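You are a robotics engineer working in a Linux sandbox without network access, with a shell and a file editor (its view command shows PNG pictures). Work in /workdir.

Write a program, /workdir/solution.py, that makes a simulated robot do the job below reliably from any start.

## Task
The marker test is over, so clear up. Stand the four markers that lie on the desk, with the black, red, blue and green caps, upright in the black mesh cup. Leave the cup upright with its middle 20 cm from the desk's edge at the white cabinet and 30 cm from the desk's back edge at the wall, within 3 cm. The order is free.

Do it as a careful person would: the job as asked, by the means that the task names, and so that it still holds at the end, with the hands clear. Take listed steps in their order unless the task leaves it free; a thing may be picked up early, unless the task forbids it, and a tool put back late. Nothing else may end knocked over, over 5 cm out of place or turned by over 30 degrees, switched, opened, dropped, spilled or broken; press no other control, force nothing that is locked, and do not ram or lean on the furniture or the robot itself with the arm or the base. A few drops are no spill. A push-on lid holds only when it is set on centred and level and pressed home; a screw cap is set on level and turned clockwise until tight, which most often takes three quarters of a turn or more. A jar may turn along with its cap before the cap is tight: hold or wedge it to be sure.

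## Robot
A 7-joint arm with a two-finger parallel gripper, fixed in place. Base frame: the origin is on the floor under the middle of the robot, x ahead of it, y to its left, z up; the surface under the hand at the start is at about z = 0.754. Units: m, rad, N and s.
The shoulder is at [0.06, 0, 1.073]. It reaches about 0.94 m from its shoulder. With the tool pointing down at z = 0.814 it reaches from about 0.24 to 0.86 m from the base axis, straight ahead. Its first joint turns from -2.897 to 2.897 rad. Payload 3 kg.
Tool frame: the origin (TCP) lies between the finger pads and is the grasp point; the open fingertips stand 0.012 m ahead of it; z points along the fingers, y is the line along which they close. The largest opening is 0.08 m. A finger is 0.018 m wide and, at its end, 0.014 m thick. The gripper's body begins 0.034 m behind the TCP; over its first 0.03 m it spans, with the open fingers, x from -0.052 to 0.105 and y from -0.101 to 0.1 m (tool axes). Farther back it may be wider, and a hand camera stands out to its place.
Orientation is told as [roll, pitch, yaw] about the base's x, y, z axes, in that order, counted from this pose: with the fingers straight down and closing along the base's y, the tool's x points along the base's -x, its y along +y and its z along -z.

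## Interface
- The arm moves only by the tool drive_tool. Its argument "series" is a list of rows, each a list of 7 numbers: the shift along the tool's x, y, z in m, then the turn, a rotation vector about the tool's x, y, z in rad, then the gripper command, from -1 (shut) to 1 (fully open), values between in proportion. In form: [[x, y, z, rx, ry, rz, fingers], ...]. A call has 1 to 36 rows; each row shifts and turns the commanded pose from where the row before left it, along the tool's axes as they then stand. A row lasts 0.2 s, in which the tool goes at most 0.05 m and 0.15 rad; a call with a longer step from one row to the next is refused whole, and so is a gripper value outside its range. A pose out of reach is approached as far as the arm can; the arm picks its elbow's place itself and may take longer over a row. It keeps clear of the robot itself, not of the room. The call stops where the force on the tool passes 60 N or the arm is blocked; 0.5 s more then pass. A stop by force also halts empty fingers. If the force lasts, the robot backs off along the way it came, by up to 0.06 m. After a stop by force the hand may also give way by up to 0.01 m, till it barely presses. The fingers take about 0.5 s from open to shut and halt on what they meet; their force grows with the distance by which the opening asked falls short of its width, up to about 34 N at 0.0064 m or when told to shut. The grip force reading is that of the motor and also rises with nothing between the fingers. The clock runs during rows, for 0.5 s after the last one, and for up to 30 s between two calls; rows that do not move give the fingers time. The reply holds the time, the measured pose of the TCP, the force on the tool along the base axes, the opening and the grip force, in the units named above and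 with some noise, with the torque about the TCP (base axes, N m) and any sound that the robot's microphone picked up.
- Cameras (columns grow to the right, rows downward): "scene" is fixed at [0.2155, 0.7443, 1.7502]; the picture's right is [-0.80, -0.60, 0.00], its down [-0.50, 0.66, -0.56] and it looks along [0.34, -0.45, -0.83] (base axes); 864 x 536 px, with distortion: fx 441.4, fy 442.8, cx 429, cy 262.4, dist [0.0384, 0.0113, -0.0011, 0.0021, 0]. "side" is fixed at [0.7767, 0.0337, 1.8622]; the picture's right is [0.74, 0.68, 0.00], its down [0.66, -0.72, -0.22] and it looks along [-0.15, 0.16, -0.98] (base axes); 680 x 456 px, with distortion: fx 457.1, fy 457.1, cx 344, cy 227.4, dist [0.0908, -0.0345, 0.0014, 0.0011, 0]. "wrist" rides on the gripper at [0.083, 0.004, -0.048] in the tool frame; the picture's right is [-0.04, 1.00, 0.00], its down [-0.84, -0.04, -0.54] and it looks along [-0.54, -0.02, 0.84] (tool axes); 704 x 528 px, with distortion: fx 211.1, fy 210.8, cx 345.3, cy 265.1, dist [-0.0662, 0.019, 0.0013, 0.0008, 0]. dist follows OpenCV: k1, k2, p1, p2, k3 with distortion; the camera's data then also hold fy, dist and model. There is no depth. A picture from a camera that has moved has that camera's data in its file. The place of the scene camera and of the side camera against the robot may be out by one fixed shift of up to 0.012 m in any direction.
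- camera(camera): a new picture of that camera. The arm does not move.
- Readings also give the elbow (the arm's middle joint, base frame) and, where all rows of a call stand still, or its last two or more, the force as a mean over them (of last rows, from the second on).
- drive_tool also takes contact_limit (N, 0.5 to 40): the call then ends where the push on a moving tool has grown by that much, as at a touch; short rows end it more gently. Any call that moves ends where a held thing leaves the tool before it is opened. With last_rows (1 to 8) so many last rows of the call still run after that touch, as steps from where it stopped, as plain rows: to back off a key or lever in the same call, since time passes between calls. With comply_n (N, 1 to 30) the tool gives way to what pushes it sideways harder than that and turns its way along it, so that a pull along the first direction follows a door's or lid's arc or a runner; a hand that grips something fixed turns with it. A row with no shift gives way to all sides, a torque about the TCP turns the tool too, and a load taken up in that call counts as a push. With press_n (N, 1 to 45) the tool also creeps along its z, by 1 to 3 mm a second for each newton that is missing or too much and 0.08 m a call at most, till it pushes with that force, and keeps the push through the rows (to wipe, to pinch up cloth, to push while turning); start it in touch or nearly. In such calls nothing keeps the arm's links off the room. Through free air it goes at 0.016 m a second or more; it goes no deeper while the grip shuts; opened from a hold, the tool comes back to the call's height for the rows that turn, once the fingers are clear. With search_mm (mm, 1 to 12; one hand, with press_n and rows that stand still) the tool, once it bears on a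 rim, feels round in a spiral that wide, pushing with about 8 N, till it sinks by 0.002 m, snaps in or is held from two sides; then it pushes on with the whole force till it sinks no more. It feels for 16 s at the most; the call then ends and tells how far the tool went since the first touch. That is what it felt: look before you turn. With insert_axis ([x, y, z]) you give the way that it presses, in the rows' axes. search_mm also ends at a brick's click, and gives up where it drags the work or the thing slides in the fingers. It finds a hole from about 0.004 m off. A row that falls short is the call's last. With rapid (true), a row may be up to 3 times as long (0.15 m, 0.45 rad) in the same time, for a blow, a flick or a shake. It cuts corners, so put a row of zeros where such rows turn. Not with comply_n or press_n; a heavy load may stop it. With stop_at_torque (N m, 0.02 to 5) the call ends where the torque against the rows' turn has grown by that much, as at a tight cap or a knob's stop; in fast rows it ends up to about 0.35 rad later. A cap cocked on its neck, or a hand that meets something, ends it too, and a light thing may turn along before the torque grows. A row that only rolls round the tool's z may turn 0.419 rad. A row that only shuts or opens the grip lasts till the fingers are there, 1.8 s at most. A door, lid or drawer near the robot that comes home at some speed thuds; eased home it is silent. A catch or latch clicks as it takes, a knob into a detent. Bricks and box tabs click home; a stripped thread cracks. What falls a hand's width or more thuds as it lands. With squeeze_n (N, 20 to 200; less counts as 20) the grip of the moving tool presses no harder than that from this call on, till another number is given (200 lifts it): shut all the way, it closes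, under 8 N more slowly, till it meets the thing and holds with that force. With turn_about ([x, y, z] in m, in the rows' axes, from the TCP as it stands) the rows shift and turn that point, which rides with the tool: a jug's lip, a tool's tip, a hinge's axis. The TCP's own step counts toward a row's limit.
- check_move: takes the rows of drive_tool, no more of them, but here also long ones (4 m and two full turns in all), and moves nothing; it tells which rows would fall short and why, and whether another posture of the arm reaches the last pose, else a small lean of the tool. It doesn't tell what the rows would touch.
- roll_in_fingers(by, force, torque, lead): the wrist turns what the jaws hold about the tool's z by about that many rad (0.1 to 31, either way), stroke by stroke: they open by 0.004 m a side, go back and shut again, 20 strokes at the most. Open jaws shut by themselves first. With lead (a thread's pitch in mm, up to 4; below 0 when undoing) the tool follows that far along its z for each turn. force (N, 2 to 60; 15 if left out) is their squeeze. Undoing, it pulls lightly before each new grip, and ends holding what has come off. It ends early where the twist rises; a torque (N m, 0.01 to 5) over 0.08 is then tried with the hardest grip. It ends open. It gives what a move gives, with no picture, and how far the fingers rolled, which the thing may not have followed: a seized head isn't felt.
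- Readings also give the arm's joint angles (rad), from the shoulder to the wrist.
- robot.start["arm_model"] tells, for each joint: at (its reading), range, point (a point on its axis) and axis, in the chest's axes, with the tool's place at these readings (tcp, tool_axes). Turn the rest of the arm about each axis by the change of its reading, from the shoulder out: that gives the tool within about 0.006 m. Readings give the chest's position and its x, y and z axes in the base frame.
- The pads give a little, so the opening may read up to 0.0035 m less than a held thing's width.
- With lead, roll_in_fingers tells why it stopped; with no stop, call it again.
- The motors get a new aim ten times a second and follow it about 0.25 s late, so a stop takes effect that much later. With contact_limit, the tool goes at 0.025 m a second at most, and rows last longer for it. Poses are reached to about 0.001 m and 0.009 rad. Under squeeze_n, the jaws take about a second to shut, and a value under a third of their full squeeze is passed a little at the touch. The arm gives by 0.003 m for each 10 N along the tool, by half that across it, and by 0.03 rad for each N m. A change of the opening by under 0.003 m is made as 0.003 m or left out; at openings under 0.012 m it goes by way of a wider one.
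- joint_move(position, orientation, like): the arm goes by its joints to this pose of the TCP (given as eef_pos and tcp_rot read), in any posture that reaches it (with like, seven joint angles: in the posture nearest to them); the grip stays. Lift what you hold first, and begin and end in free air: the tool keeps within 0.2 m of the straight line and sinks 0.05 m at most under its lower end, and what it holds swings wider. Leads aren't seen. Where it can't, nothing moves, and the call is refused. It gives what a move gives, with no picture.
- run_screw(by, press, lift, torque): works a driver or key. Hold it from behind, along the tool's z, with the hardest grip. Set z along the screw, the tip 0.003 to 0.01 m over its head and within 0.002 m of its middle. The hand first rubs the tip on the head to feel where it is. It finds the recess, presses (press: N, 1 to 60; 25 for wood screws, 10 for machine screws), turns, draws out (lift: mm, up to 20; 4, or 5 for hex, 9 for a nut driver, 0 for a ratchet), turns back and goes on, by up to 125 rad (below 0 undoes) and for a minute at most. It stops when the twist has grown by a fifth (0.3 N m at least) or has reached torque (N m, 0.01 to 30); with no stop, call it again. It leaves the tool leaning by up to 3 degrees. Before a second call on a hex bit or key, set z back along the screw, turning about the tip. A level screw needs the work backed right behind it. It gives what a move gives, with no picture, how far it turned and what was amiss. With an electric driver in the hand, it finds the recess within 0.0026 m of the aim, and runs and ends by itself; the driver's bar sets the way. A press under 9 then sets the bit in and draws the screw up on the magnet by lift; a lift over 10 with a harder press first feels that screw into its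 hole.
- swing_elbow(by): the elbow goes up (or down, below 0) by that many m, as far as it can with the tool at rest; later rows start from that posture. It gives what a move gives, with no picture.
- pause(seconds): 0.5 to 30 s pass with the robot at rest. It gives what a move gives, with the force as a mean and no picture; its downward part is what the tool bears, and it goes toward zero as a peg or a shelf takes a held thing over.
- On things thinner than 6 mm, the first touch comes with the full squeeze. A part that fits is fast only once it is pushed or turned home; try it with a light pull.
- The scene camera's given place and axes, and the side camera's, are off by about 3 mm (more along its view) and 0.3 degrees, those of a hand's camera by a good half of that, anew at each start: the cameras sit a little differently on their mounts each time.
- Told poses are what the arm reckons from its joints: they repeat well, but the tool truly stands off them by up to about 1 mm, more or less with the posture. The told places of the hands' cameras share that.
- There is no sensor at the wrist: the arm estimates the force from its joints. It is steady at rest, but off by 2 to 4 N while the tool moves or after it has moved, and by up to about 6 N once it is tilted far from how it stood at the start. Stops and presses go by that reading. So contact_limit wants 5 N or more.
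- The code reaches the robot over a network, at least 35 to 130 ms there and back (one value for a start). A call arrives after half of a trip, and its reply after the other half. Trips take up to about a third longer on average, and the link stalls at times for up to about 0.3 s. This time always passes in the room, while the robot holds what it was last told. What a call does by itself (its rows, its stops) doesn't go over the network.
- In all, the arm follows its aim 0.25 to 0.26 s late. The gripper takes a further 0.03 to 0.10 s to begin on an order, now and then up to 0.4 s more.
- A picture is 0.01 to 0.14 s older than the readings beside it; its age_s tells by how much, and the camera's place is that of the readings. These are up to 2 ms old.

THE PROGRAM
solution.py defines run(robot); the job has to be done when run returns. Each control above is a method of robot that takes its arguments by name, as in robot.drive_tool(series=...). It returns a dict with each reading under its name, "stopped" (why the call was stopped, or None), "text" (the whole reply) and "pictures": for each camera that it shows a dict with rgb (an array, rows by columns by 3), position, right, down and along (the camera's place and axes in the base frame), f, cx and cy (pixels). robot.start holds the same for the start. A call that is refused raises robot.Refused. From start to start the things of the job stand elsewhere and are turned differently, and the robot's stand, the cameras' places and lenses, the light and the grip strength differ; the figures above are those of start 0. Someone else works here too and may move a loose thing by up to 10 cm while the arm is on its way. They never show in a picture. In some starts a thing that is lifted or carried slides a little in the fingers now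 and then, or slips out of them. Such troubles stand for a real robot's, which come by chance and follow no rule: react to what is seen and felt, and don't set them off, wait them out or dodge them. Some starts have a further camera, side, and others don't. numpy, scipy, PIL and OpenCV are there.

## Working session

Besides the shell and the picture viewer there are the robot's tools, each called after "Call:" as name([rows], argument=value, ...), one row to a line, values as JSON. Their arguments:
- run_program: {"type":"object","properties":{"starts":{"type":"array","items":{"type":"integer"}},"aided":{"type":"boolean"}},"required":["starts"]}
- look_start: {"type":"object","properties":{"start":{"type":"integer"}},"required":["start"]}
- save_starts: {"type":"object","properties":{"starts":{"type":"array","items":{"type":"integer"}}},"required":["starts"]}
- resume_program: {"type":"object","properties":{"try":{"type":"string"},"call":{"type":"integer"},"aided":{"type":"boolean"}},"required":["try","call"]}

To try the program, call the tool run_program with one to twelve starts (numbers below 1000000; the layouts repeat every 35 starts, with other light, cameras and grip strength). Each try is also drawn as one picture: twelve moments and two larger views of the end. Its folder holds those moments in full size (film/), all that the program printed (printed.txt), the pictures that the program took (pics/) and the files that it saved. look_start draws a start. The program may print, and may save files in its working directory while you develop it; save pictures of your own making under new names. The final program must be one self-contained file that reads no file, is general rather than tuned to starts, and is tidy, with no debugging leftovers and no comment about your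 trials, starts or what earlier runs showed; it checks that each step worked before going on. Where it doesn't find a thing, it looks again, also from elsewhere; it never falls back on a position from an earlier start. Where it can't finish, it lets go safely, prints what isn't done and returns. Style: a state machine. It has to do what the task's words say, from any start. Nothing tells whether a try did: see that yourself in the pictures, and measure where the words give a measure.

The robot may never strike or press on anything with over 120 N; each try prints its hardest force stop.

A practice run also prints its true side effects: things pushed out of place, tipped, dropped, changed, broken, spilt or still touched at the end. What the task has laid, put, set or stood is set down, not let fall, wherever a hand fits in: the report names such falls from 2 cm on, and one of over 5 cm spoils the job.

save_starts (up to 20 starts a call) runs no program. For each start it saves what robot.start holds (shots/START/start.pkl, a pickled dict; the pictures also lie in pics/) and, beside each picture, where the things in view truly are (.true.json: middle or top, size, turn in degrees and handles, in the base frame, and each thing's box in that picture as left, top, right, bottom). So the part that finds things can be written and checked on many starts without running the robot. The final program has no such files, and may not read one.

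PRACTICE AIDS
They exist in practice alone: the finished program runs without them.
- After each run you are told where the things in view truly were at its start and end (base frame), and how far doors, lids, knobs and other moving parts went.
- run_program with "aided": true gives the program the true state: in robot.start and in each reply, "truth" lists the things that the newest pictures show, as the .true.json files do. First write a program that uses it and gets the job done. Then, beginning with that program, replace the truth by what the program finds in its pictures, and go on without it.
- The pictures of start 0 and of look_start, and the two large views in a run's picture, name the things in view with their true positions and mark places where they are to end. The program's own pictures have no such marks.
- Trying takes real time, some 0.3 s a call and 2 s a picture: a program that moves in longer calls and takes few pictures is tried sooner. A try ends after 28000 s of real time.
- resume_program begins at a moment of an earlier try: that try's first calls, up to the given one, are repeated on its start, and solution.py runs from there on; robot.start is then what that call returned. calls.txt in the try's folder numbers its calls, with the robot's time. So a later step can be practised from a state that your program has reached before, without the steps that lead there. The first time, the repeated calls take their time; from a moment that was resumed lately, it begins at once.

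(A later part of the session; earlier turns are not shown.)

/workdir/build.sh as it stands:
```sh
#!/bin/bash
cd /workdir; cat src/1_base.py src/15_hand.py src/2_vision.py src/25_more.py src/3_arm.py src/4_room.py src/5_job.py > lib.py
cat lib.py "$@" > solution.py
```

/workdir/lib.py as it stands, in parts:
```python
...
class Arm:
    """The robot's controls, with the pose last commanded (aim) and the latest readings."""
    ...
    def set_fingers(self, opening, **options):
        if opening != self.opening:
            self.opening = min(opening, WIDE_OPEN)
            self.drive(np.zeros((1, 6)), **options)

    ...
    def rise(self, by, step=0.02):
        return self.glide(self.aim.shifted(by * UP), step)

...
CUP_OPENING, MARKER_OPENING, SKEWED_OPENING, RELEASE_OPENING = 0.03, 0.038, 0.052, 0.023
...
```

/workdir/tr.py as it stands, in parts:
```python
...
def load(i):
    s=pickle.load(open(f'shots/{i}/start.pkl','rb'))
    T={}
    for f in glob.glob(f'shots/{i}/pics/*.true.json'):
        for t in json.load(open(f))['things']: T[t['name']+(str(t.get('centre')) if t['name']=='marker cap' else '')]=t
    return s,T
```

Call:
run_program(starts=[56,52,57,18,55,63,64,65,66,67,68,69], aided=true)

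```text
start 56: the program ran to its end; ended at 262 s after 161 calls; force stops 0; side effects: none; picture: runs/014_start56/film.png
truly, at the start (base frame, m): mesh pen cup middle [0.627, -0.022, 0.811], turned -148.0 degrees; wooden desk top [0.671, 0.322, 0.76], turned -88.0 degrees; black-capped marker middle [0.451, 0.363, 0.768], turned -88.0 degrees; red-capped marker middle [0.547, 0.447, 0.768], turned -88.0 degrees; blue-capped marker middle [0.419, 0.161, 0.768], turned -88.0 degrees; green-capped marker middle [0.485, 0.264, 0.768], turned -88.0 degrees; marker cap middle [0.426, 0.262, 0.769], turned -88.0 degrees; marker cap middle [0.36, 0.159, 0.769], turned -88.0 degrees; marker cap middle [0.392, 0.36, 0.769], turned -88.0 degrees; marker cap middle [0.488, 0.444, 0.769], turned -88.0 degrees
truly, at the end (base frame, m): mesh pen cup middle [0.672, 0.104, 0.811], turned -152.0 degrees; wooden desk top [0.671, 0.322, 0.76], turned -88.0 degrees; black-capped marker middle [0.688, 0.086, 0.833], turned 143.0 degrees; red-capped marker middle [0.655, 0.081, 0.833], turned 48.0 degrees; blue-capped marker middle [0.662, 0.109, 0.826], turned 158.0 degrees; green-capped marker middle [0.673, 0.132, 0.833], turned 34.0 degrees; marker cap middle [0.673, 0.132, 0.892], turned 34.0 degrees; marker cap middle [0.655, 0.082, 0.892], turned 48.0 degrees; marker cap middle [0.632, 0.096, 0.875], turned 158.0 degrees; marker cap middle [0.688, 0.085, 0.892], turned 143.0 degrees; folded paper middle [0.792, 0.175, 0.761], its own corners [[0.727, 0.208, 0.76], [0.731, 0.137, 0.762], [0.855, 0.139, 0.762], [0.851, 0.216, 0.76]], 39% lying open
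Done: the four markers stand in the cup, and the cup is in its place.

start 52: the program ran to its end; ended at 247 s after 157 calls; force stops 0; side effects: none; picture: runs/014_start52/film.png
truly, at the start (base frame, m): mesh pen cup middle [0.78, -0.048, 0.8], turned 179.0 degrees; wooden desk top [0.712, 0.282, 0.749], turned -92.0 degrees; black-capped marker middle [0.495, 0.338, 0.757], turned -92.0 degrees; red-capped marker middle [0.597, 0.415, 0.757], turned -92.0 degrees; blue-capped marker middle [0.449, 0.14, 0.757], turned -92.0 degrees; green-capped marker middle [0.522, 0.237, 0.757], turned -92.0 degrees; marker cap middle [0.463, 0.239, 0.758], turned -92.0 degrees; marker cap middle [0.436, 0.34, 0.758], turned -92.0 degrees; marker cap middle [0.538, 0.417, 0.758], turned -92.0 degrees; marker cap middle [0.39, 0.141, 0.758], turned -92.0 degrees
truly, at the end (base frame, m): mesh pen cup middle [0.696, 0.061, 0.8], turned 178.0 degrees; wooden desk top [0.712, 0.282, 0.749], turned -92.0 degrees; black-capped marker middle [0.702, 0.089, 0.822], turned 18.0 degrees; red-capped marker middle [0.671, 0.066, 0.822], turned 26.0 degrees; blue-capped marker middle [0.719, 0.066, 0.822], turned 19.0 degrees; green-capped marker middle [0.684, 0.043, 0.822], turned 17.0 degrees; marker cap middle [0.671, 0.067, 0.881], turned 26.0 degrees; marker cap middle [0.702, 0.089, 0.881], turned 18.0 degrees; marker cap middle [0.684, 0.044, 0.881], turned 17.0 degrees; marker cap middle [0.719, 0.067, 0.881], turned 19.0 degrees; folded paper middle [0.822, 0.127, 0.75], its own corners [[0.76, 0.165, 0.749], [0.758, 0.094, 0.751], [0.882, 0.087, 0.751], [0.884, 0.164, 0.749]], 39% lying open
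Done: the four markers stand in the cup, and the cup is in its place.

start 57: the program ran to its end; ended at 266 s after 170 calls; force stops 0; side effects: none; picture: runs/014_start57/film.png
truly, at the start (base frame, m): mesh pen cup middle [0.919, 0.087, 0.792], turned 143.0 degrees; wooden desk top [0.682, 0.337, 0.742], turned -87.0 degrees; black-capped marker middle [0.461, 0.374, 0.749], turned -87.0 degrees; red-capped marker middle [0.556, 0.46, 0.749], turned -87.0 degrees; blue-capped marker middle [0.433, 0.172, 0.749], turned -87.0 degrees; green-capped marker middle [0.497, 0.276, 0.749], turned -87.0 degrees
truly, at the end (base frame, m): mesh pen cup middle [0.682, 0.112, 0.792], turned 141.0 degrees; wooden desk top [0.682, 0.337, 0.742], turned -87.0 degrees; black-capped marker middle [0.693, 0.139, 0.814], turned 35.0 degrees; red-capped marker middle [0.659, 0.117, 0.814], turned 37.0 degrees; blue-capped marker middle [0.709, 0.116, 0.814], turned 37.0 degrees; green-capped marker middle [0.677, 0.089, 0.814], turned 35.0 degrees; marker cap middle [0.658, 0.118, 0.874], turned 37.0 degrees; marker cap middle [0.693, 0.139, 0.873], turned 35.0 degrees; marker cap middle [0.676, 0.09, 0.873], turned 35.0 degrees; marker cap middle [0.708, 0.117, 0.873], turned 37.0 degrees; folded paper middle [0.806, 0.193, 0.742], its own corners [[0.74, 0.225, 0.742], [0.745, 0.154, 0.743], [0.869, 0.159, 0.743], [0.864, 0.235, 0.742]], 39% lying open
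Done: the four markers stand in the cup, and the cup is in its place.

start 18: the program ran to its end; ended at 253 s after 156 calls; force stops 0; side effects: none; picture: runs/014_start18/film.png
truly, at the start (base frame, m): mesh pen cup middle [0.638, 0.056, 0.791], turned 92.0 degrees; wooden desk top [0.779, 0.32, 0.74], turned -94.0 degrees; black-capped marker middle [0.564, 0.383, 0.748], turned -94.0 degrees; red-capped marker middle [0.669, 0.457, 0.748], turned -94.0 degrees; blue-capped marker middle [0.512, 0.186, 0.748], turned -94.0 degrees; green-capped marker middle [0.588, 0.281, 0.748], turned -94.0 degrees; marker cap middle [0.529, 0.285, 0.749], turned -94.0 degrees; marker cap middle [0.453, 0.189, 0.749], turned -94.0 degrees; marker cap middle [0.505, 0.387, 0.749], turned -94.0 degrees
truly, at the end (base frame, m): mesh pen cup middle [0.758, 0.098, 0.791], turned 91.0 degrees; wooden desk top [0.779, 0.32, 0.74], turned -94.0 degrees; black-capped marker middle [0.766, 0.124, 0.813], turned 27.0 degrees; red-capped marker middle [0.729, 0.106, 0.813], turned 30.0 degrees; blue-capped marker middle [0.781, 0.101, 0.813], turned 27.0 degrees; green-capped marker middle [0.744, 0.081, 0.813], turned 39.0 degrees; marker cap middle [0.729, 0.106, 0.872], turned 30.0 degrees; marker cap middle [0.765, 0.125, 0.872], turned 27.0 degrees; marker cap middle [0.743, 0.082, 0.872], turned 39.0 degrees; marker cap middle [0.781, 0.101, 0.872], turned 27.0 degrees; folded paper middle [0.884, 0.161, 0.741], its own corners [[0.823, 0.201, 0.74], [0.819, 0.13, 0.742], [0.943, 0.12, 0.742], [0.947, 0.196, 0.74]], 39% lying open
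Done: the four markers stand in the cup, and the cup is in its place.

start 55: the program ran to its end; ended at 310 s after 189 calls; force stops 0; side effects: none; picture: runs/014_start55/film.png
truly, at the start (base frame, m): mesh pen cup middle [0.73, 0.466, 0.808], turned 104.0 degrees; wooden desk top [0.478, 0.716, 0.758], turned -83.0 degrees; black-capped marker middle [0.255, 0.741, 0.766], turned -83.0 degrees; red-capped marker middle [0.345, 0.832, 0.766], turned -83.0 degrees; blue-capped marker middle [0.239, 0.538, 0.766], turned -83.0 degrees; green-capped marker middle [0.297, 0.645, 0.766], turned -83.0 degrees; marker cap middle [0.18, 0.531, 0.767], turned -83.0 degrees
truly, at the end (base frame, m): mesh pen cup middle [0.485, 0.499, 0.808], turned 103.0 degrees; wooden desk top [0.478, 0.716, 0.758], turned -83.0 degrees; black-capped marker middle [0.471, 0.522, 0.831], turned 74.0 degrees; red-capped marker middle [0.464, 0.486, 0.831], turned 80.0 degrees; blue-capped marker middle [0.498, 0.519, 0.831], turned 74.0 degrees; green-capped marker middle [0.489, 0.477, 0.831], turned 75.0 degrees; marker cap middle [0.471, 0.523, 0.89], turned 74.0 degrees; marker cap middle [0.463, 0.486, 0.89], turned 80.0 degrees; marker cap middle [0.497, 0.519, 0.89], turned 74.0 degrees; marker cap middle [0.488, 0.477, 0.89], turned 75.0 degrees; folded paper middle [0.61, 0.579, 0.759], its own corners [[0.543, 0.608, 0.758], [0.551, 0.537, 0.76], [0.675, 0.548, 0.76], [0.665, 0.625, 0.758]], 39% lying open
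Done: the four markers stand in the cup, and the cup is in its place.

start 63: the program ran to its end; ended at 43 s after 44 calls; force stops 0; side effects: none; picture: runs/014_start63/film.png
truly, at the start (base frame, m): mesh pen cup middle [0.863, -0.024, 0.81], turned -58.0 degrees; wooden desk top [0.766, 0.255, 0.76], turned -97.0 degrees; black-capped marker middle [0.555, 0.331, 0.768], turned -97.0 degrees; red-capped marker middle [0.664, 0.399, 0.768], turned -97.0 degrees; blue-capped marker middle [0.491, 0.138, 0.768], turned -97.0 degrees; green-capped marker middle [0.573, 0.229, 0.768], turned -97.0 degrees; marker cap middle [0.432, 0.145, 0.768], turned -97.0 degrees; marker cap middle [0.514, 0.236, 0.768], turned -97.0 degrees; marker cap middle [0.496, 0.339, 0.768], turned -97.0 degrees
truly, at the end (base frame, m): mesh pen cup middle [0.863, -0.024, 0.81], turned -58.0 degrees; wooden desk top [0.766, 0.255, 0.76], turned -97.0 degrees; black-capped marker middle [0.555, 0.331, 0.768], turned -97.0 degrees; red-capped marker middle [0.664, 0.399, 0.768], turned -97.0 degrees; blue-capped marker middle [0.491, 0.138, 0.768], turned -97.0 degrees; green-capped marker middle [0.573, 0.229, 0.768], turned -97.0 degrees; marker cap middle [0.514, 0.236, 0.768], turned -97.0 degrees; marker cap middle [0.432, 0.145, 0.768], turned -97.0 degrees; folded paper middle [0.861, 0.091, 0.76], its own corners [[0.803, 0.135, 0.76], [0.795, 0.064, 0.761], [0.917, 0.046, 0.761], [0.926, 0.122, 0.76]], 39% lying open; marker cap middle [0.496, 0.339, 0.768], turned -97.0 degrees; marker cap middle [0.605, 0.406, 0.768], turned -97.0 degrees
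take_cup: the hand cannot get to a place that it needs
take_cup: the hand cannot get to a place that it needs
take_cup: the hand cannot get to a place that it needs
take_cup: the hand cannot get to a place that it needs
take_cup: the hand cannot get to a place that it needs
take_cup: the hand cannot get to a place that it needs
take_cup: the hand cannot get to a place that it needs
take_cup: the hand cannot get to a place that it needs
take_cup: the hand cannot get to a place that it needs
take_cup: the hand cannot get to a place that it needs
Not done: the black marker is not in the cup; the red marker is not in the cup; the blue marker is not in the cup; the green marker is not in the cup; the cup is not in its place.

start 64: the program ran to its end; ended at 258 s after 154 calls; force stops 0; side effects: none; picture: runs/014_start64/film.png
truly, at the start (base frame, m): mesh pen cup middle [0.947, 0.153, 0.791], turned 86.0 degrees; wooden desk top [0.704, 0.326, 0.741], turned -86.0 degrees; black-capped marker middle [0.482, 0.36, 0.749], turned -86.0 degrees; red-capped marker middle [0.576, 0.447, 0.749], turned -86.0 degrees; blue-capped marker middle [0.456, 0.158, 0.749], turned -86.0 degrees; green-capped marker middle [0.519, 0.262, 0.749], turned -86.0 degrees; marker cap middle [0.397, 0.153, 0.75], turned -86.0 degrees; marker cap middle [0.46, 0.258, 0.75], turned -86.0 degrees; marker cap middle [0.423, 0.356, 0.75], turned -86.0 degrees
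truly, at the end (base frame, m): mesh pen cup middle [0.708, 0.108, 0.791], turned 85.0 degrees; wooden desk top [0.704, 0.326, 0.741], turned -86.0 degrees; black-capped marker middle [0.716, 0.131, 0.814], turned 41.0 degrees; red-capped marker middle [0.681, 0.111, 0.814], turned 49.0 degrees; blue-capped marker middle [0.731, 0.109, 0.814], turned 37.0 degrees; green-capped marker middle [0.694, 0.09, 0.814], turned 41.0 degrees; marker cap middle [0.68, 0.111, 0.873], turned 49.0 degrees; marker cap middle [0.715, 0.131, 0.873], turned 41.0 degrees; marker cap middle [0.693, 0.09, 0.873], turned 41.0 degrees; marker cap middle [0.73, 0.11, 0.873], turned 37.0 degrees; folded paper middle [0.829, 0.182, 0.742], its own corners [[0.763, 0.214, 0.741], [0.769, 0.143, 0.743], [0.892, 0.149, 0.743], [0.886, 0.225, 0.741]], 39% lying open
Done: the four markers stand in the cup, and the cup is in its place.

start 65: the program ran to its end; ended at 247 s after 150 calls; force stops 0; side effects: none; picture: runs/014_start65/film.png
truly, at the start (base frame, m): mesh pen cup middle [0.878, -0.048, 0.796], turned -124.0 degrees; wooden desk top [0.67, 0.334, 0.745], turned -91.0 degrees; black-capped marker middle [0.453, 0.389, 0.753], turned -91.0 degrees; red-capped marker middle [0.554, 0.466, 0.753], turned -91.0 degrees; blue-capped marker middle [0.408, 0.19, 0.753], turned -91.0 degrees; green-capped marker middle [0.48, 0.288, 0.753], turned -91.0 degrees; marker cap middle [0.349, 0.191, 0.754], turned -91.0 degrees; marker cap middle [0.421, 0.289, 0.754], turned -91.0 degrees; marker cap middle [0.393, 0.39, 0.754], turned -91.0 degrees
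truly, at the end (base frame, m): mesh pen cup middle [0.655, 0.116, 0.796], turned -120.0 degrees; wooden desk top [0.67, 0.334, 0.745], turned -91.0 degrees; black-capped marker middle [0.66, 0.144, 0.818], turned 35.0 degrees; red-capped marker middle [0.626, 0.125, 0.818], turned 34.0 degrees; blue-capped marker middle [0.678, 0.12, 0.818], turned 35.0 degrees; green-capped marker middle [0.641, 0.1, 0.818], turned 35.0 degrees; marker cap middle [0.626, 0.126, 0.877], turned 34.0 degrees; marker cap middle [0.659, 0.144, 0.877], turned 35.0 degrees; marker cap middle [0.641, 0.1, 0.877], turned 35.0 degrees; marker cap middle [0.678, 0.121, 0.877], turned 35.0 degrees; folded paper middle [0.781, 0.18, 0.746], its own corners [[0.719, 0.217, 0.745], [0.718, 0.146, 0.747], [0.842, 0.14, 0.747], [0.843, 0.217, 0.745]], 39% lying open
Done: the four markers stand in the cup, and the cup is in its place.

start 66: the program ran to its end; ended at 245 s after 159 calls; force stops 0; side effects: none; picture: runs/014_start66/film.png
truly, at the start (base frame, m): mesh pen cup middle [0.852, 0.105, 0.803], turned 50.0 degrees; wooden desk top [0.727, 0.407, 0.753], turned -87.0 degrees; black-capped marker middle [0.506, 0.445, 0.761], turned -87.0 degrees; red-capped marker middle [0.601, 0.531, 0.761], turned -87.0 degrees; blue-capped marker middle [0.477, 0.243, 0.761], turned -87.0 degrees; green-capped marker middle [0.541, 0.347, 0.761], turned -87.0 degrees; marker cap middle [0.418, 0.24, 0.761], turned -87.0 degrees
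truly, at the end (base frame, m): mesh pen cup middle [0.726, 0.187, 0.803], turned 47.0 degrees; wooden desk top [0.727, 0.407, 0.753], turned -87.0 degrees; black-capped marker middle [0.731, 0.214, 0.825], turned 40.0 degrees; red-capped marker middle [0.701, 0.187, 0.825], turned 40.0 degrees; blue-capped marker middle [0.749, 0.191, 0.825], turned 39.0 degrees; green-capped marker middle [0.719, 0.166, 0.825], turned 38.0 degrees; marker cap middle [0.7, 0.187, 0.885], turned 40.0 degrees; marker cap middle [0.731, 0.214, 0.885], turned 40.0 degrees; marker cap middle [0.719, 0.166, 0.885], turned 38.0 degrees; marker cap middle [0.749, 0.192, 0.885], turned 39.0 degrees; folded paper middle [0.85, 0.262, 0.754], its own corners [[0.784, 0.295, 0.753], [0.789, 0.224, 0.754], [0.913, 0.228, 0.754], [0.908, 0.304, 0.753]], 39% lying open
Done: the four markers stand in the cup, and the cup is in its place.

start 67: the program ran to its end; ended at 251 s after 157 calls; force stops 0; side effects: none; picture: runs/014_start67/film.png
truly, at the start (base frame, m): mesh pen cup middle [0.583, 0.576, 0.798], turned -110.0 degrees; wooden desk top [0.338, 0.736, 0.748], turned -45.0 degrees; black-capped marker middle [0.148, 0.617, 0.755], turned -45.0 degrees; red-capped marker middle [0.162, 0.744, 0.755], turned -45.0 degrees; blue-capped marker middle [0.261, 0.447, 0.755], turned -45.0 degrees; green-capped marker middle [0.24, 0.567, 0.755], turned -45.0 degrees; marker cap middle [0.106, 0.575, 0.756], turned -45.0 degrees; marker cap middle [0.198, 0.525, 0.756], turned -45.0 degrees; marker cap middle [0.121, 0.702, 0.756], turned -45.0 degrees; marker cap middle [0.219, 0.405, 0.756], turned -45.0 degrees
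truly, at the end (base frame, m): mesh pen cup middle [0.488, 0.573, 0.798], turned -110.0 degrees; wooden desk top [0.338, 0.736, 0.748], turned -45.0 degrees; black-capped marker middle [0.474, 0.589, 0.82], turned 87.0 degrees; red-capped marker middle [0.463, 0.56, 0.82], turned 107.0 degrees; blue-capped marker middle [0.499, 0.592, 0.82], turned 80.0 degrees; green-capped marker middle [0.489, 0.552, 0.82], turned 78.0 degrees; marker cap middle [0.462, 0.56, 0.88], turned 107.0 degrees; marker cap middle [0.474, 0.589, 0.879], turned 87.0 degrees; marker cap middle [0.488, 0.552, 0.879], turned 78.0 degrees; marker cap middle [0.498, 0.593, 0.879], turned 80.0 degrees; folded paper middle [0.526, 0.709, 0.748], its own corners [[0.456, 0.69, 0.748], [0.507, 0.64, 0.749], [0.597, 0.726, 0.749], [0.542, 0.78, 0.748]], 39% lying open
Done: the four markers stand in the cup, and the cup is in its place.

start 68: the program ran to its end; ended at 252 s after 154 calls; force stops 0; side effects: none; picture: runs/014_start68/film.png
truly, at the start (base frame, m): mesh pen cup middle [0.884, 0.22, 0.798], turned -54.0 degrees; wooden desk top [0.634, 0.512, 0.748], turned -84.0 degrees; black-capped marker middle [0.411, 0.538, 0.756], turned -84.0 degrees; red-capped marker middle [0.502, 0.628, 0.756], turned -84.0 degrees; blue-capped marker middle [0.393, 0.335, 0.756], turned -84.0 degrees; green-capped marker middle [0.452, 0.442, 0.756], turned -84.0 degrees; marker cap middle [0.334, 0.328, 0.756], turned -84.0 degrees; marker cap middle [0.393, 0.435, 0.756], turned -84.0 degrees; marker cap middle [0.352, 0.531, 0.756], turned -84.0 degrees; marker cap middle [0.443, 0.622, 0.756], turned -84.0 degrees
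truly, at the end (base frame, m): mesh pen cup middle [0.639, 0.296, 0.798], turned -55.0 degrees; wooden desk top [0.634, 0.512, 0.748], turned -84.0 degrees; black-capped marker middle [0.64, 0.319, 0.82], turned 62.0 degrees; red-capped marker middle [0.613, 0.29, 0.82], turned 51.0 degrees; blue-capped marker middle [0.66, 0.302, 0.82], turned 61.0 degrees; green-capped marker middle [0.633, 0.273, 0.82], turned 56.0 degrees; marker cap middle [0.612, 0.29, 0.88], turned 51.0 degrees; marker cap middle [0.64, 0.319, 0.88], turned 62.0 degrees; marker cap middle [0.633, 0.273, 0.88], turned 56.0 degrees; marker cap middle [0.66, 0.302, 0.88], turned 61.0 degrees; folded paper middle [0.764, 0.374, 0.749], its own corners [[0.697, 0.403, 0.748], [0.706, 0.332, 0.749], [0.829, 0.342, 0.749], [0.82, 0.419, 0.748]], 39% lying open
Done: the four markers stand in the cup, and the cup is in its place.

start 69: the program ran to its end; ended at 250 s after 163 calls; force stops 0; side effects: none; picture: runs/014_start69/film.png
truly, at the start (base frame, m): mesh pen cup middle [0.689, -0.088, 0.809], turned 17.0 degrees; wooden desk top [0.712, 0.285, 0.759], turned -95.0 degrees; black-capped marker middle [0.499, 0.354, 0.767], turned -95.0 degrees; red-capped marker middle [0.606, 0.425, 0.767], turned -95.0 degrees; blue-capped marker middle [0.441, 0.158, 0.767], turned -95.0 degrees; green-capped marker middle [0.52, 0.252, 0.767], turned -95.0 degrees; marker cap middle [0.44, 0.359, 0.767], turned -95.0 degrees; marker cap middle [0.461, 0.257, 0.767], turned -95.0 degrees; marker cap middle [0.382, 0.164, 0.767], turned -95.0 degrees; marker cap middle [0.547, 0.43, 0.767], turned -95.0 degrees
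truly, at the end (base frame, m): mesh pen cup middle [0.686, 0.068, 0.809], turned 16.0 degrees; wooden desk top [0.712, 0.285, 0.759], turned -95.0 degrees; black-capped marker middle [0.683, 0.097, 0.831], turned 31.0 degrees; red-capped marker middle [0.655, 0.069, 0.831], turned 78.0 degrees; blue-capped marker middle [0.704, 0.074, 0.831], turned 27.0 degrees; green-capped marker middle [0.666, 0.049, 0.831], turned 30.0 degrees; marker cap middle [0.683, 0.098, 0.891], turned 31.0 degrees; marker cap middle [0.654, 0.069, 0.891], turned 78.0 degrees; marker cap middle [0.666, 0.049, 0.891], turned 30.0 degrees; marker cap middle [0.704, 0.074, 0.891], turned 27.0 degrees; folded paper middle [0.813, 0.124, 0.76], its own corners [[0.753, 0.165, 0.759], [0.747, 0.094, 0.76], [0.871, 0.08, 0.76], [0.877, 0.157, 0.759]], 39% lying open
Done: the four markers stand in the cup, and the cup is in its place.
```

```bash
cd /workdir && export OMP_NUM_THREADS=1 OPENBLAS_NUM_THREADS=1; python ev.py 014; head -50 runs/014_start63/log.txt | cut -c1-250
```

```text
014_start18 S C M M M M F | err 5 tilts [0, 0, 0, 0]
014_start52 S C M M M M F | err 2 tilts [0, 0, 0, 0]
014_start55 S C M M M choose take_marker lay_marker_down take_stock inspect_cup M F | err 10 tilts [0, 0, 0, 0] red- moved 0.093 @take_stock:red
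014_start56 S C M M M M F | err 4 tilts [0, 0, 33, 0]
014_start57 S C C M M M M F | err 5 tilts [0, 0, 0, 0]
014_start63 S choose take_cup TROUBLE recover take_stock choose take_cup TROUBLE recover take_stock choose take_cup TROUBLE recover take_stock choose take_cup TROUBLE recover take_stock choose take_cup TROUBLE recover take_stock choose take_cup TROUBLE recover take_stock choose take_cup TROUBLE recover take_stock choose take_cup TROUBLE recover take_stock choose take_cup TROUBLE recover take_stock choose take_cup TROUBLE recover give_up | err 147 tilts [90, 90, 90, 90]
014_start64 S C M M M M F | err 3 tilts [0, 0, 0, 0]
014_start65 S C M M M M F | err 2 tilts [0, 0, 0, 0]
014_start66 S C M M M M F | err 3 tilts [0, 0, 0, 0]
014_start67 S C M M M M F | err 2 tilts [0, 0, 0, 0]
014_start68 S C M M M M F | err 9 tilts [0, 0, 0, 0]
014_start69 S choose take_cup take_cup take_cup carry_cup M M M M F | err 3 tilts [0, 0, 0, 0] mesh moved 0.055 @take_cup:None mesh moved 0.028 @take_cup:None
STATE survey None cup None cpu 0.4
  1 PIC scene [('mesh ', [0.863, -0.024, 0.81], 0), ('black', [0.555, 0.331, 0.768], 90), ('red-c', [0.664, 0.399, 0.768], 90), ('blue-', [0.491, 0.138, 0.768], 90), ('green', [0.573, 0.229, 0.768], 90)]
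  2 PIC side []
     find_desk [] [ 1.0092 -0.2068  0.754 ] -0.12301718487795762 
  3 joint 2.2 [0.5131, 0.1568, 1.1007] F [-0.3, -0.6, 1.4] w 0.08 0.0 q [0.36, -0.17, -0.03, 2.16, 0.02, 1.24, 0.38]  
  4 joint 3.8 [0.6567, 0.1189, 1.0847] F [0.3, 0.4, -0.6] w 0.08 0.0 q [0.18, 0.3, -0.0, 1.61, 0.06, 1.43, 0.28]  
  5 PIC wrist [('folde', [0.861, 0.091, 0.76], None)]
     find_desk [] [ 1.0079 -0.2049  0.754 ] -0.12656648003775586 
STATE measure_desk None cup None cpu 1.0
     find_cup [] [ 0.8687 -0.0269  0.754 ] 
  6 joint 6.1 [0.6368, 0.1248, 0.8009] F [0.2, 1.4, 0.3] w 0.08 0.0 q [0.21, 0.56, 0.0, 2.05, -0.01, 0.53, 0.01]  
  7 drive 7.3 [0.6369, 0.1249, 0.801] F [0.0, 1.5, 0.2] w 0.0151 0.0 q [0.21, 0.56, 0.0, 2.05, -0.01, 0.53, 0.01]  
  8 drive 12.2 [0.6362, 0.1245, 0.7722] F [-0.1, -0.4, 1.0] w 0.015 0.0 q [0.21, 0.62, 0.0, 2.04, -0.01, 0.48, 0.01] {'contact_limit': 6} stopped in row 22: the force on the tool changed by as much as was asked; the commanded pose now lies on the r
  9 drive 12.9 [0.6365, 0.1247, 0.7773] F [0.8, 0.5, 0.2] w 0.0151 0.2 q [0.21, 0.61, 0.0, 2.04, -0.01, 0.49, 0.01]  
  10 drive 14.8 [0.6361, 0.1247, 0.772] F [0.6, -0.3, 1.0] w 0.015 0.1 q [0.21, 0.62, 0.0, 2.04, -0.01, 0.48, 0.01] {'contact_limit': 6} stopped in row 7: the force on the tool changed by as much as was asked; the commanded pose now lies on the ro
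  11 drive 15.6 [0.636, 0.1246, 0.7767] F [2.1, -1.3, -0.9] w 0.0151 0.0 q [0.21, 0.61, 0.0, 2.04, -0.01, 0.49, 0.01]  
  12 drive 16.9 [0.6363, 0.1244, 0.8274] F [1.6, 0.4, -1.6] w 0.0151 0.0 q [0.21, 0.5, 0.0, 2.07, -0.01, 0.58, 0.01]  
     find_desk [] [ 1.0015 -0.2     0.76  ] -0.12658376469484622 
STATE take_stock None cup [ 0.8687 -0.0269  0.754 ] cpu 1.3
  13 joint 19.0 [0.6499, 0.1273, 1.0898] F [0.8, 1.7, 1.2] w 0.0151 0.0 q [0.21, 0.28, -0.02, 1.62, 0.07, 1.43, 0.3]  
  14 drive 20.1 [0.6498, 0.1273, 1.09] F [0.6, 1.7, 1.2] w 0.08 0.0 q [0.21, 0.28, -0.02, 1.62, 0.07, 1.44, 0.3]  
  15 PIC wrist []
     find_cup [] [ 0.8635 -0.0245  0.76  ] 
     find_marker ['black'] [0.6243 0.3246 0.768 ] [-0.9937  0.1124  0.    ] 
     find_marker ['red'] [0.7328 0.3924 0.768 ] [-0.9931  0.1175  0.    ] 
     find_marker ['blue'] [0.5592 0.1298 0.768 ] [-0.9927  0.1204  0.    ] 
     find_marker ['green'] [0.6414 0.221  0.768 ] [-0.9926  0.1215  0.    ] 
STATE choose None cup [ 0.8635 -0.0245  0.76  ] cpu 1.8
STATE take_cup None cup [ 0.8635 -0.0245  0.76  ] cpu 1.8
TROUBLE the hand cannot get to a place that it needs
STATE recover None cup [ 0.8635 -0.0245  0.76  ] cpu 2.0
  16 drive 21.6 [0.6498, 0.1273, 1.09] F [0.6, 1.7, 1.3] w 0.08 0.0 q [0.21, 0.28, -0.02, 1.62, 0.07, 1.44, 0.3]  
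STATE take_stock None cup [ 0.8635 -0.0245  0.76  ] cpu 2.0
  17 joint 22.4 [0.6498, 0.1272, 1.09] F [0.6, 1.6, 1.3] w 0.08 0.1 q [0.21, 0.28, -0.02, 1.62, 0.07, 1.44, 0.3]  
  18 PIC wrist []
     find_cup [] [ 0.8635 -0.0246  0.76  ] 
     find_marker ['black'] [0.6245 0.3246 0.768 ] [-0.9936  0.1129  0.    ] 
     find_marker ['red'] [0.7329 0.3923 0.768 ] [-0.993   0.1184  0.    ] 
     find_marker ['blue'] [0.5593 0.1297 0.768 ] [-0.9925  0.1225  0.    ] 
     find_marker ['green'] [0.6413 0.221  0.768 ] [-0.9925  0.1219  0.    ] 
STATE choose None cup [ 0.8635 -0.0246  0.76  ] cpu 2.5
STATE take_cup None cup [ 0.8635 -0.0246  0.76  ] cpu 2.5
TROUBLE the hand cannot get to a place that it needs
STATE recover None cup [ 0.8635 -0.0246  0.76  ] cpu 2.6
  19 drive 23.9 [0.6498, 0.1273, 1.09] F [0.6, 1.7, 1.4] w 0.08 0.1 q [0.21, 0.28, -0.02, 1.62, 0.07, 1.44, 0.3]  
STATE take_stock None cup [ 0.8635 -0.0246  0.76  ] cpu 2.6
  20 joint 24.6 [0.6498, 0.1273, 1.09] F [0.7, 1.8, 1.2] w 0.08 0.0 q [0.21, 0.28, -0.02, 1.62, 0.07, 1.44, 0.3]  
  21 PIC wrist []
     find_cup [] [ 0.8636 -0.0247  0.76  ] 
     find_marker ['black'] [0.6243 0.3246 0.768 ] [-0.9938  0.1116  0.    ] 
```

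```bash
cd /workdir && awk '/STATE take_marker blue/,/STATE take_marker green/' runs/014_start56/log.txt | cut -c1-260 | head -70
```

```text
STATE take_marker blue cup [0.671  0.1036 0.7602] cpu 2.5
  35 drive 51.0 [0.6718, 0.1421, 0.9621] F [-0.6, -0.9, -0.5] w 0.0391 0.1 q [0.25, 0.35, -0.03, 1.89, 0.02, 0.9, 0.26]  
  36 joint 52.9 [0.5298, 0.1512, 0.9337] F [1.1, -2.0, 0.8] w 0.0391 0.0 q [0.34, 0.01, -0.02, 2.49, -0.18, 0.52, 0.51]  
  37 joint 54.6 [0.3873, 0.1596, 0.9053] F [0.2, -0.6, 0.5] w 0.0391 0.0 q [0.35, -0.27, 0.07, 2.97, -0.36, 0.22, 0.74]  
  38 PIC wrist []
     find_marker ['blue'] [0.4876 0.1637 0.7682] [-0.9992 -0.0391  0.    ] 
  39 joint 57.1 [0.3882, 0.1595, 0.82] F [-1.0, -1.9, 2.2] w 0.0391 0.2 q [1.2, 0.16, -0.57, 2.93, 0.39, -0.16, 0.22]  
  40 PIC wrist []
     find_marker ['blue'] [0.4868 0.1638 0.7682] [-0.9992 -0.0389  0.    ] 
  41 drive 60.4 [0.3875, 0.16, 0.775] F [1.8, -2.0, 2.0] w 0.0391 0.0 q [0.84, 0.35, -0.26, 2.89, 0.15, -0.32, 0.41] {'contact_limit': 6} 
  42 drive 62.4 [0.3875, 0.1599, 0.7751] F [1.8, -1.9, 2.0] w 0.015 20.8 q [0.84, 0.35, -0.26, 2.89, 0.15, -0.32, 0.41] {'squeeze_n': 22} 
  43 drive 64.0 [0.387, 0.1595, 0.8203] F [-0.6, -2.0, 1.2] w 0.015 20.8 q [1.2, 0.16, -0.56, 2.93, 0.41, -0.16, 0.2]  
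STATE bring_marker blue cup [0.671  0.1036 0.7602] cpu 2.9
  44 joint 66.3 [0.5158, 0.2185, 0.8799] F [0.6, -0.4, 1.9] w 0.015 19.9 q [0.96, 0.26, -0.43, 2.31, -0.44, 0.73, -0.4]  
  45 joint 68.1 [0.6441, 0.2777, 0.9399] F [-1.0, -4.5, 0.0] w 0.015 20.6 q [0.98, 0.68, -0.3, 1.72, -1.14, 1.37, -0.8]  
  46 PIC wrist [('blue-', [0.648, 0.272, 0.909], 0)]
     find_held ['blue'] [-0.0938 -0.      0.0313] [ 0.9672 -0.     -0.2539] 
     find_cup [] [0.6724 0.1033 0.7602] 
STATE lower_marker blue cup [0.6724 0.1033 0.7602] cpu 3.9
  47 joint 71.1 [0.6908, 0.1129, 1.0352] F [-0.6, -2.9, -0.3] w 0.015 20.9 q [0.61, 0.36, -0.17, 1.96, -1.43, 1.26, -0.87]  
  48 PIC wrist [('blue-', [0.696, 0.107, 1.004], 0)]
     find_held ['blue'] [-0.0936 -0.0002  0.031 ] [ 0.9692 -0.     -0.2465] 
  49 drive 79.8 [0.6913, 0.1133, 0.8788] F [0.8, -2.2, 2.6] w 0.015 20.4 q [0.59, 0.67, -0.16, 1.89, -1.47, 1.21, -0.62] {'contact_limit': 6} 
  50 PIC wrist [('blue-', [0.695, 0.107, 0.847], 0)]
     find_held ['blue'] [-0.0935  0.0002  0.031 ] [ 0.9677 -0.     -0.2521] 
STATE release_marker blue cup [0.6724 0.1033 0.7602] cpu 5.9
  51 drive 81.8 [0.6912, 0.1132, 0.8767] F [0.1, -3.5, 1.2] w 0.015 20.8 q [0.59, 0.67, -0.16, 1.89, -1.47, 1.21, -0.62] {'contact_limit': 6} 
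  52 drive 83.1 [0.6913, 0.1133, 0.8767] F [0.2, -3.4, 1.2] w 0.0181 0.1 q [0.59, 0.67, -0.16, 1.89, -1.47, 1.21, -0.62]  
  53 drive 84.1 [0.6913, 0.1133, 0.8767] F [0.2, -3.4, 1.3] w 0.023 0.0 q [0.59, 0.67, -0.16, 1.89, -1.47, 1.21, -0.62]  
  54 drive 87.7 [0.6908, 0.1135, 0.9668] F [-0.2, -4.5, 0.1] w 0.023 0.2 q [0.6, 0.48, -0.17, 1.95, -1.45, 1.24, -0.75]  
STATE inspect_cup blue cup [0.6724 0.1033 0.7602] cpu 5.9
  55 drive 89.0 [0.6908, 0.1135, 0.9669] F [-0.1, -4.5, 0.1] w 0.08 0.0 q [0.6, 0.48, -0.17, 1.95, -1.45, 1.24, -0.75]  
  56 joint 90.0 [0.6448, 0.1449, 0.9702] F [-0.2, -3.9, 1.1] w 0.08 0.0 q [0.66, 0.41, -0.13, 2.04, -1.4, 1.31, -0.72]  
  57 PIC wrist [('blue-', [0.662, 0.109, 0.826], 33)]
  58 joint 91.9 [0.6395, 0.2395, 0.9307] F [-1.2, -4.5, 1.9] w 0.08 0.1 q [0.79, 0.79, -0.12, 1.5, -1.0, 1.69, -0.78]  
  59 PIC wrist []
  60 joint 93.8 [0.5977, 0.2098, 0.9305] F [0.8, -3.2, 1.0] w 0.08 0.1 q [0.78, 0.51, -0.07, 2.02, -1.35, 1.45, -0.57]  
  61 joint 95.3 [0.5558, 0.1808, 0.93] F [0.6, -3.5, 1.5] w 0.08 0.1 q [0.68, 0.24, -0.03, 2.42, -1.75, 1.18, -0.49]  
  62 PIC wrist []
     find_cup [] [0.6728 0.1041 0.7602] 
     find_cup [] [0.6726 0.1035 0.7602] 
     find_cup [] [0.6735 0.1036 0.7602] 
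     find_inside ['blue'] [0.693  0.1117 0.7642] [-0.4655 -0.1225  0.8765] 
STATE choose blue cup [0.673  0.1037 0.7602] cpu 6.7
STATE take_marker green cup [0.673  0.1037 0.7602] cpu 6.8
```

```bash
cd /workdir && sed -n 48,58p runs/014_start56/calls.txt | cut -c1-200; cat > src/exp_release.py <<'E'


def run(robot):
    arm = Arm(robot); arm.opening = 0
    def pic(tag):
        r = robot.camera(camera="wrist")
        print(tag, r["time_s"], r["eef_pos"], r["width"], [(t["name"][:5], t.get("centre"), t.get("tilt"), t.get("yaw")) for t in r["truth"] if "centre" in t and t["centre"][2] > 0.8 and 'cup' not in t['name']])
    pic("held")
    arm.set_fingers(arm.width + 0.0035); pic("eased")
    arm.set_fingers(RELEASE_OPENING); pic("open")
    for i in range(6):
        arm.rise(0.012, 0.006); pic("rise")
E
./build.sh src/exp_release.py
```

```text
48 71.2 s camera
49 79.8 s drive_tool
50 80.0 s camera
51 81.8 s drive_tool
52 83.1 s drive_tool
53 84.1 s drive_tool
54 87.7 s drive_tool
55 89.0 s drive_tool
56 90.0 s joint_move
57 90.2 s camera
58 91.9 s joint_move
```

Call:
resume_program(try="014_start56", call=51, aided=true)

```text
start 56: the program crashed; ended at 82 s after 1 calls; force stops 0; side effects: marker blue is still touched; picture: runs/015_start56/film.png
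truly, at the start (base frame, m): mesh pen cup middle [0.627, -0.022, 0.811], turned -148.0 degrees; wooden desk top [0.671, 0.322, 0.76], turned -88.0 degrees; black-capped marker middle [0.451, 0.363, 0.768], turned -88.0 degrees; red-capped marker middle [0.547, 0.447, 0.768], turned -88.0 degrees; blue-capped marker middle [0.419, 0.161, 0.768], turned -88.0 degrees; green-capped marker middle [0.485, 0.264, 0.768], turned -88.0 degrees; marker cap middle [0.426, 0.262, 0.769], turned -88.0 degrees; marker cap middle [0.36, 0.159, 0.769], turned -88.0 degrees; marker cap middle [0.392, 0.36, 0.769], turned -88.0 degrees; marker cap middle [0.488, 0.444, 0.769], turned -88.0 degrees
truly, at the end (base frame, m): mesh pen cup middle [0.672, 0.104, 0.811], turned -152.0 degrees; wooden desk top [0.671, 0.322, 0.76], turned -88.0 degrees; black-capped marker middle [0.451, 0.363, 0.768], turned -88.0 degrees; red-capped marker middle [0.547, 0.447, 0.768], turned -88.0 degrees; blue-capped marker middle [0.695, 0.107, 0.845], turned 34.0 degrees; green-capped marker middle [0.485, 0.264, 0.768], turned -88.0 degrees; marker cap middle [0.695, 0.108, 0.904], turned 34.0 degrees; folded paper middle [0.792, 0.175, 0.761], its own corners [[0.727, 0.208, 0.76], [0.731, 0.137, 0.762], [0.855, 0.139, 0.762], [0.851, 0.216, 0.76]], 39% lying open; marker cap middle [0.426, 0.262, 0.769], turned -88.0 degrees; marker cap middle [0.488, 0.444, 0.769], turned -88.0 degrees; marker cap middle [0.392, 0.36, 0.769], turned -88.0 degrees
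Traceback (most recent call last):
  File "solution.py", line 1249, in run
    pic("held")
    ~~~^^^^^^^^
  File "solution.py", line 1248, in pic
    print(tag, r["time_s"], r["eef_pos"], r["width"], [(t["name"][:5], t.get("centre"), t.get("tilt"), t.get("yaw")) for t in r["truth"] if "centre" in t and t["centre"][2] > 0.8 and 'cup' not in t['name']])
               ~^^^^^^^^^^
KeyError: 'time_s'
```

```bash
cd /workdir && sed -i 's/r\["time_s"\], r\["eef_pos"\], r\["width"\]/arm.pose.place, arm.width/' src/exp_release.py && ./build.sh src/exp_release.py
```

```text
(no output)
```

Call:
resume_program(try="014_start56", call=51, aided=true)

```text
start 56: the program ran to its end; ended at 93 s after 17 calls; force stops 0; side effects: none; picture: runs/016_start56/film.png
truly, at the start (base frame, m): mesh pen cup middle [0.627, -0.022, 0.811], turned -148.0 degrees; wooden desk top [0.671, 0.322, 0.76], turned -88.0 degrees; black-capped marker middle [0.451, 0.363, 0.768], turned -88.0 degrees; red-capped marker middle [0.547, 0.447, 0.768], turned -88.0 degrees; blue-capped marker middle [0.419, 0.161, 0.768], turned -88.0 degrees; green-capped marker middle [0.485, 0.264, 0.768], turned -88.0 degrees; marker cap middle [0.426, 0.262, 0.769], turned -88.0 degrees; marker cap middle [0.36, 0.159, 0.769], turned -88.0 degrees; marker cap middle [0.392, 0.36, 0.769], turned -88.0 degrees; marker cap middle [0.488, 0.444, 0.769], turned -88.0 degrees
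truly, at the end (base frame, m): mesh pen cup middle [0.672, 0.104, 0.811], turned -152.0 degrees; wooden desk top [0.671, 0.322, 0.76], turned -88.0 degrees; black-capped marker middle [0.451, 0.363, 0.768], turned -88.0 degrees; red-capped marker middle [0.547, 0.447, 0.768], turned -88.0 degrees; blue-capped marker middle [0.664, 0.105, 0.825], turned 58.0 degrees; green-capped marker middle [0.485, 0.264, 0.768], turned -88.0 degrees; marker cap middle [0.631, 0.097, 0.874], turned 58.0 degrees; folded paper middle [0.792, 0.175, 0.761], its own corners [[0.727, 0.208, 0.76], [0.731, 0.137, 0.762], [0.855, 0.139, 0.762], [0.851, 0.216, 0.76]], 39% lying open; marker cap middle [0.426, 0.262, 0.769], turned -88.0 degrees; marker cap middle [0.488, 0.444, 0.769], turned -88.0 degrees; marker cap middle [0.392, 0.36, 0.769], turned -88.0 degrees
held [0.6912 0.1133 0.8769] 0.015 [('blue-', [0.695, 0.107, 0.845], 0, 34.0), ('marke', [0.695, 0.108, 0.904], 0, 34.0)]
eased [0.6913 0.1134 0.8769] 0.0181 [('blue-', [0.664, 0.105, 0.825], 34, 58.0), ('marke', [0.631, 0.097, 0.874], 34, 58.0)]
open [0.6913 0.1134 0.8769] 0.023 [('blue-', [0.664, 0.105, 0.825], 34, 58.0), ('marke', [0.631, 0.097, 0.874], 34, 58.0)]
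rise [0.691  0.1132 0.8891] 0.023 [('blue-', [0.664, 0.105, 0.825], 34, 58.0), ('marke', [0.631, 0.097, 0.874], 34, 58.0)]
rise [0.691  0.1133 0.9009] 0.023 [('blue-', [0.664, 0.105, 0.825], 34, 58.0), ('marke', [0.631, 0.097, 0.874], 34, 58.0)]
rise [0.6912 0.1136 0.9133] 0.023 [('blue-', [0.664, 0.105, 0.825], 34, 58.0), ('marke', [0.631, 0.097, 0.874], 34, 58.0)]
rise [0.691  0.1134 0.9252] 0.023 [('blue-', [0.664, 0.105, 0.825], 34, 58.0), ('marke', [0.631, 0.097, 0.874], 34, 58.0)]
rise [0.6909 0.1135 0.9375] 0.023 [('blue-', [0.664, 0.105, 0.825], 34, 58.0), ('marke', [0.631, 0.097, 0.874], 34, 58.0)]
rise [0.6912 0.1135 0.9492] 0.023 [('blue-', [0.664, 0.105, 0.825], 34, 58.0), ('marke', [0.631, 0.097, 0.874], 34, 58.0)]
```

```bash
cd /workdir && python - <<'E'
import json,glob,numpy as np
for s in ['56','18','69','67']:
    M=json.load(open(f'runs/014_start{s}/meta.json'))
    for t in M[2]['truth']:
        if t['name'] in('marker cap','blue-capped marker','mesh pen cup'): print(s,{k:v for k,v in t.items() if k in('name','size')})
import collections
for d in sorted(glob.glob('runs/0*')):
    try: M=json.load(open(d+'/meta.json'))
    except Exception: continue
    out=[]
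    for a,b in zip(M,M[1:]):
        if 'tag' in a and a['tag'].startswith('lower_marker') and b['tag'].startswith('inspect_cup'):
            c=a['tag'].split(':')[1]
            ta=[t for t in a['truth'] if t['name'].startswith(c)]; tb=[t for t in b['truth'] if t['name'].startswith(c)]
            if ta and tb:
                ta,tb=ta[0],tb[0]
                out.append('t%d>%d y%d d%d m%d'%(ta['tilt'],tb['tilt'],abs((tb['yaw']-ta['yaw']+180)%360-180),1000*(ta['centre'][2]-tb['centre'][2]),1000*np.hypot(*np.subtract(ta['centre'],tb['centre'])[:2])))
    if out: print(d[5:],' | '.join(out))
E
```

```text
56 {'name': 'mesh pen cup', 'size': [0.089, 0.089, 0.101]}
56 {'name': 'blue-capped marker', 'size': [0.016, 0.016, 0.138]}
56 {'name': 'marker cap', 'size': [0.016, 0.017, 0.034]}
56 {'name': 'marker cap', 'size': [0.016, 0.017, 0.034]}
56 {'name': 'marker cap', 'size': [0.016, 0.017, 0.034]}
56 {'name': 'marker cap', 'size': [0.016, 0.017, 0.034]}
18 {'name': 'mesh pen cup', 'size': [0.089, 0.089, 0.101]}
18 {'name': 'blue-capped marker', 'size': [0.016, 0.016, 0.138]}
18 {'name': 'marker cap', 'size': [0.016, 0.017, 0.034]}
18 {'name': 'marker cap', 'size': [0.016, 0.017, 0.034]}
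18 {'name': 'marker cap', 'size': [0.016, 0.017, 0.034]}
18 {'name': 'marker cap', 'size': [0.016, 0.017, 0.034]}
69 {'name': 'mesh pen cup', 'size': [0.089, 0.089, 0.101]}
69 {'name': 'blue-capped marker', 'size': [0.016, 0.016, 0.138]}
69 {'name': 'marker cap', 'size': [0.016, 0.017, 0.034]}
69 {'name': 'marker cap', 'size': [0.016, 0.017, 0.034]}
69 {'name': 'marker cap', 'size': [0.016, 0.017, 0.034]}
69 {'name': 'marker cap', 'size': [0.016, 0.017, 0.034]}
67 {'name': 'mesh pen cup', 'size': [0.089, 0.089, 0.101]}
67 {'name': 'blue-capped marker', 'size': [0.016, 0.016, 0.138]}
67 {'name': 'marker cap', 'size': [0.016, 0.017, 0.034]}
67 {'name': 'marker cap', 'size': [0.016, 0.017, 0.034]}
67 {'name': 'marker cap', 'size': [0.016, 0.017, 0.034]}
67 {'name': 'marker cap', 'size': [0.016, 0.017, 0.034]}
010_start12 t0>33 y85 d16 m33 | t1>19 y2 d13 m22 | t0>21 y10 d13 m33 | t1>0 y0 d12 m1
010_start14 t1>34 y17 d20 m32 | t1>8 y8 d13 m19 | t1>32 y27 d19 m15 | t0>0 y1 d13 m1
010_start18 t1>35 y29 d19 m32 | t0>0 y2 d13 m3 | t1>16 y5 d11 m20 | t1>0 y7 d12 m10
010_start32 t1>34 y23 d22 m29 | t1>32 y12 d21 m25 | t1>22 y8 d18 m25 | t1>21 y1 d17 m21
011_start1 t0>0 y0 d15 m0 | t0>0 y0 d16 m1 | t0>0 y2 d15 m1
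012_start1 t0>0 y0 d16 m0 | t1>0 y0 d16 m0 | t0>0 y0 d15 m1
012_start20 t0>0 y1 d12 m1 | t0>0 y1 d13 m1 | t0>0 y7 d13 m0
012_start5 t1>1 y1 d15 m2 | t1>1 y2 d13 m1
012_start9 t1>1 y3 d13 m1 | t1>0 y2 d13 m2 | t0>0 y0 d13 m1 | t1>0 y1 d14 m1
013_start50 t0>1 y0 d15 m1 | t0>0 y0 d16 m0 | t0>0 y0 d15 m1 | t0>0 y1 d14 m0
013_start51 t0>0 y2 d10 m0 | t1>0 y0 d12 m0 | t1>0 y0 d12 m1 | t0>0 y3 d11 m1
013_start52 t0>0 y1 d13 m0 | t0>0 y0 d14 m0 | t1>0 y0 d13 m0 | t1>0 y0 d13 m0
013_start54 t0>0 y0 d11 m0 | t1>0 y0 d11 m1 | t2>0 y0 d13 m1 | t0>0 y1 d11 m0
013_start55 t0>0 y2 d15 m1 | t0>0 y0 d16 m1 | t1>0 y0 d15 m1 | t1>0 y0 d16 m1
013_start56 t0>0 y0 d12 m1 | t1>0 y0 d14 m1 | t21>19 y7 d27 m4 | t1>0 y2 d14 m1
013_start57 t0>0 y0 d12 m0 | t3>0 y1 d13 m1 | t0>0 y0 d13 m0 | t1>0 y2 d12 m2
013_start59 t0>0 y1 d14 m0 | t0>0 y1 d15 m3 | t1>0 y1 d15 m1 | t1>0 y0 d14 m1
013_start60 t1>0 y1 d12 m0 | t1>0 y0 d14 m1 | t1>0 y0 d14 m0 | t1>0 y0 d11 m1
013_start61 t1>0 y4 d10 m1 | t1>0 y0 d11 m0 | t1>0 y5 d11 m1 | t1>0 y9 d11 m6
013_start62 t1>0 y3 d11 m0 | t1>0 y2 d13 m2 | t0>0 y0 d10 m0 | t1>0 y0 d11 m1
013_start90 t0>0 y3 d15 m1 | t1>0 y1 d18 m0 | t1>0 y0 d18 m0 | t1>0 y0 d17 m0
014_start18 t0>0 y1 d13 m0 | t0>0 y0 d13 m0 | t0>0 y0 d16 m1 | t2>0 y1 d13 m2
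014_start52 t0>0 y0 d13 m1 | t0>0 y0 d13 m0 | t0>0 y0 d14 m1 | t0>0 y0 d14 m0
014_start55 t1>0 y0 d13 m1 | t0>0 y1 d15 m0 | t1>0 y0 d13 m1 | t0>0 y0 d15 m0
014_start56 t0>33 y124 d21 m33 | t0>0 y0 d14 m0 | t0>0 y0 d18 m0 | t0>0 y0 d15 m1
014_start57 t1>0 y0 d13 m0 | t0>0 y0 d11 m0 | t0>0 y0 d17 m0 | t2>0 y3 d14 m2
014_start64 t0>0 y0 d14 m1 | t1>0 y0 d14 m0 | t1>0 y0 d16 m1 | t0>0 y1 d14 m1
014_start65 t0>0 y0 d17 m0 | t0>0 y0 d18 m1 | t2>0 y0 d20 m2 | t1>0 y1 d17 m2
014_start66 t1>0 y0 d14 m1 | t0>0 y2 d13 m2 | t1>0 y0 d15 m2 | t1>0 y0 d13 m2
014_start67 t2>0 y3 d15 m2 | t0>0 y0 d15 m0 | t0>0 y0 d17 m0 | t1>0 y0 d15 m1
014_start68 t0>0 y2 d12 m2 | t1>0 y1 d13 m1 | t0>0 y0 d18 m0 | t1>0 y0 d15 m2
014_start69 t1>0 y3 d14 m1 | t2>0 y0 d15 m2 | t0>0 y0 d19 m1 | t0>0 y0 d16 m0
```

```bash
cd /workdir && ls runs/016_start56/pics | head -5 && python -c "
from PIL import Image
import glob
f=sorted(glob.glob('runs/016_start56/pics/*wrist.png'))
print(f[:4])
ims=[Image.open(x).crop((200,60,500,400)).resize((600,680),Image.LANCZOS) for x in f[-9:-7]]
o=Image.new('RGB',(1200,680)); [o.paste(i,(600*k,0)) for k,i in enumerate(ims)]; o.save('v/rel.png')"
```

```text
066_wrist.json
066_wrist.png
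068_wrist.json
068_wrist.png
070_wrist.json
['runs/016_start56/pics/066_wrist.png', 'runs/016_start56/pics/068_wrist.png', 'runs/016_start56/pics/070_wrist.png', 'runs/016_start56/pics/073_wrist.png']
```

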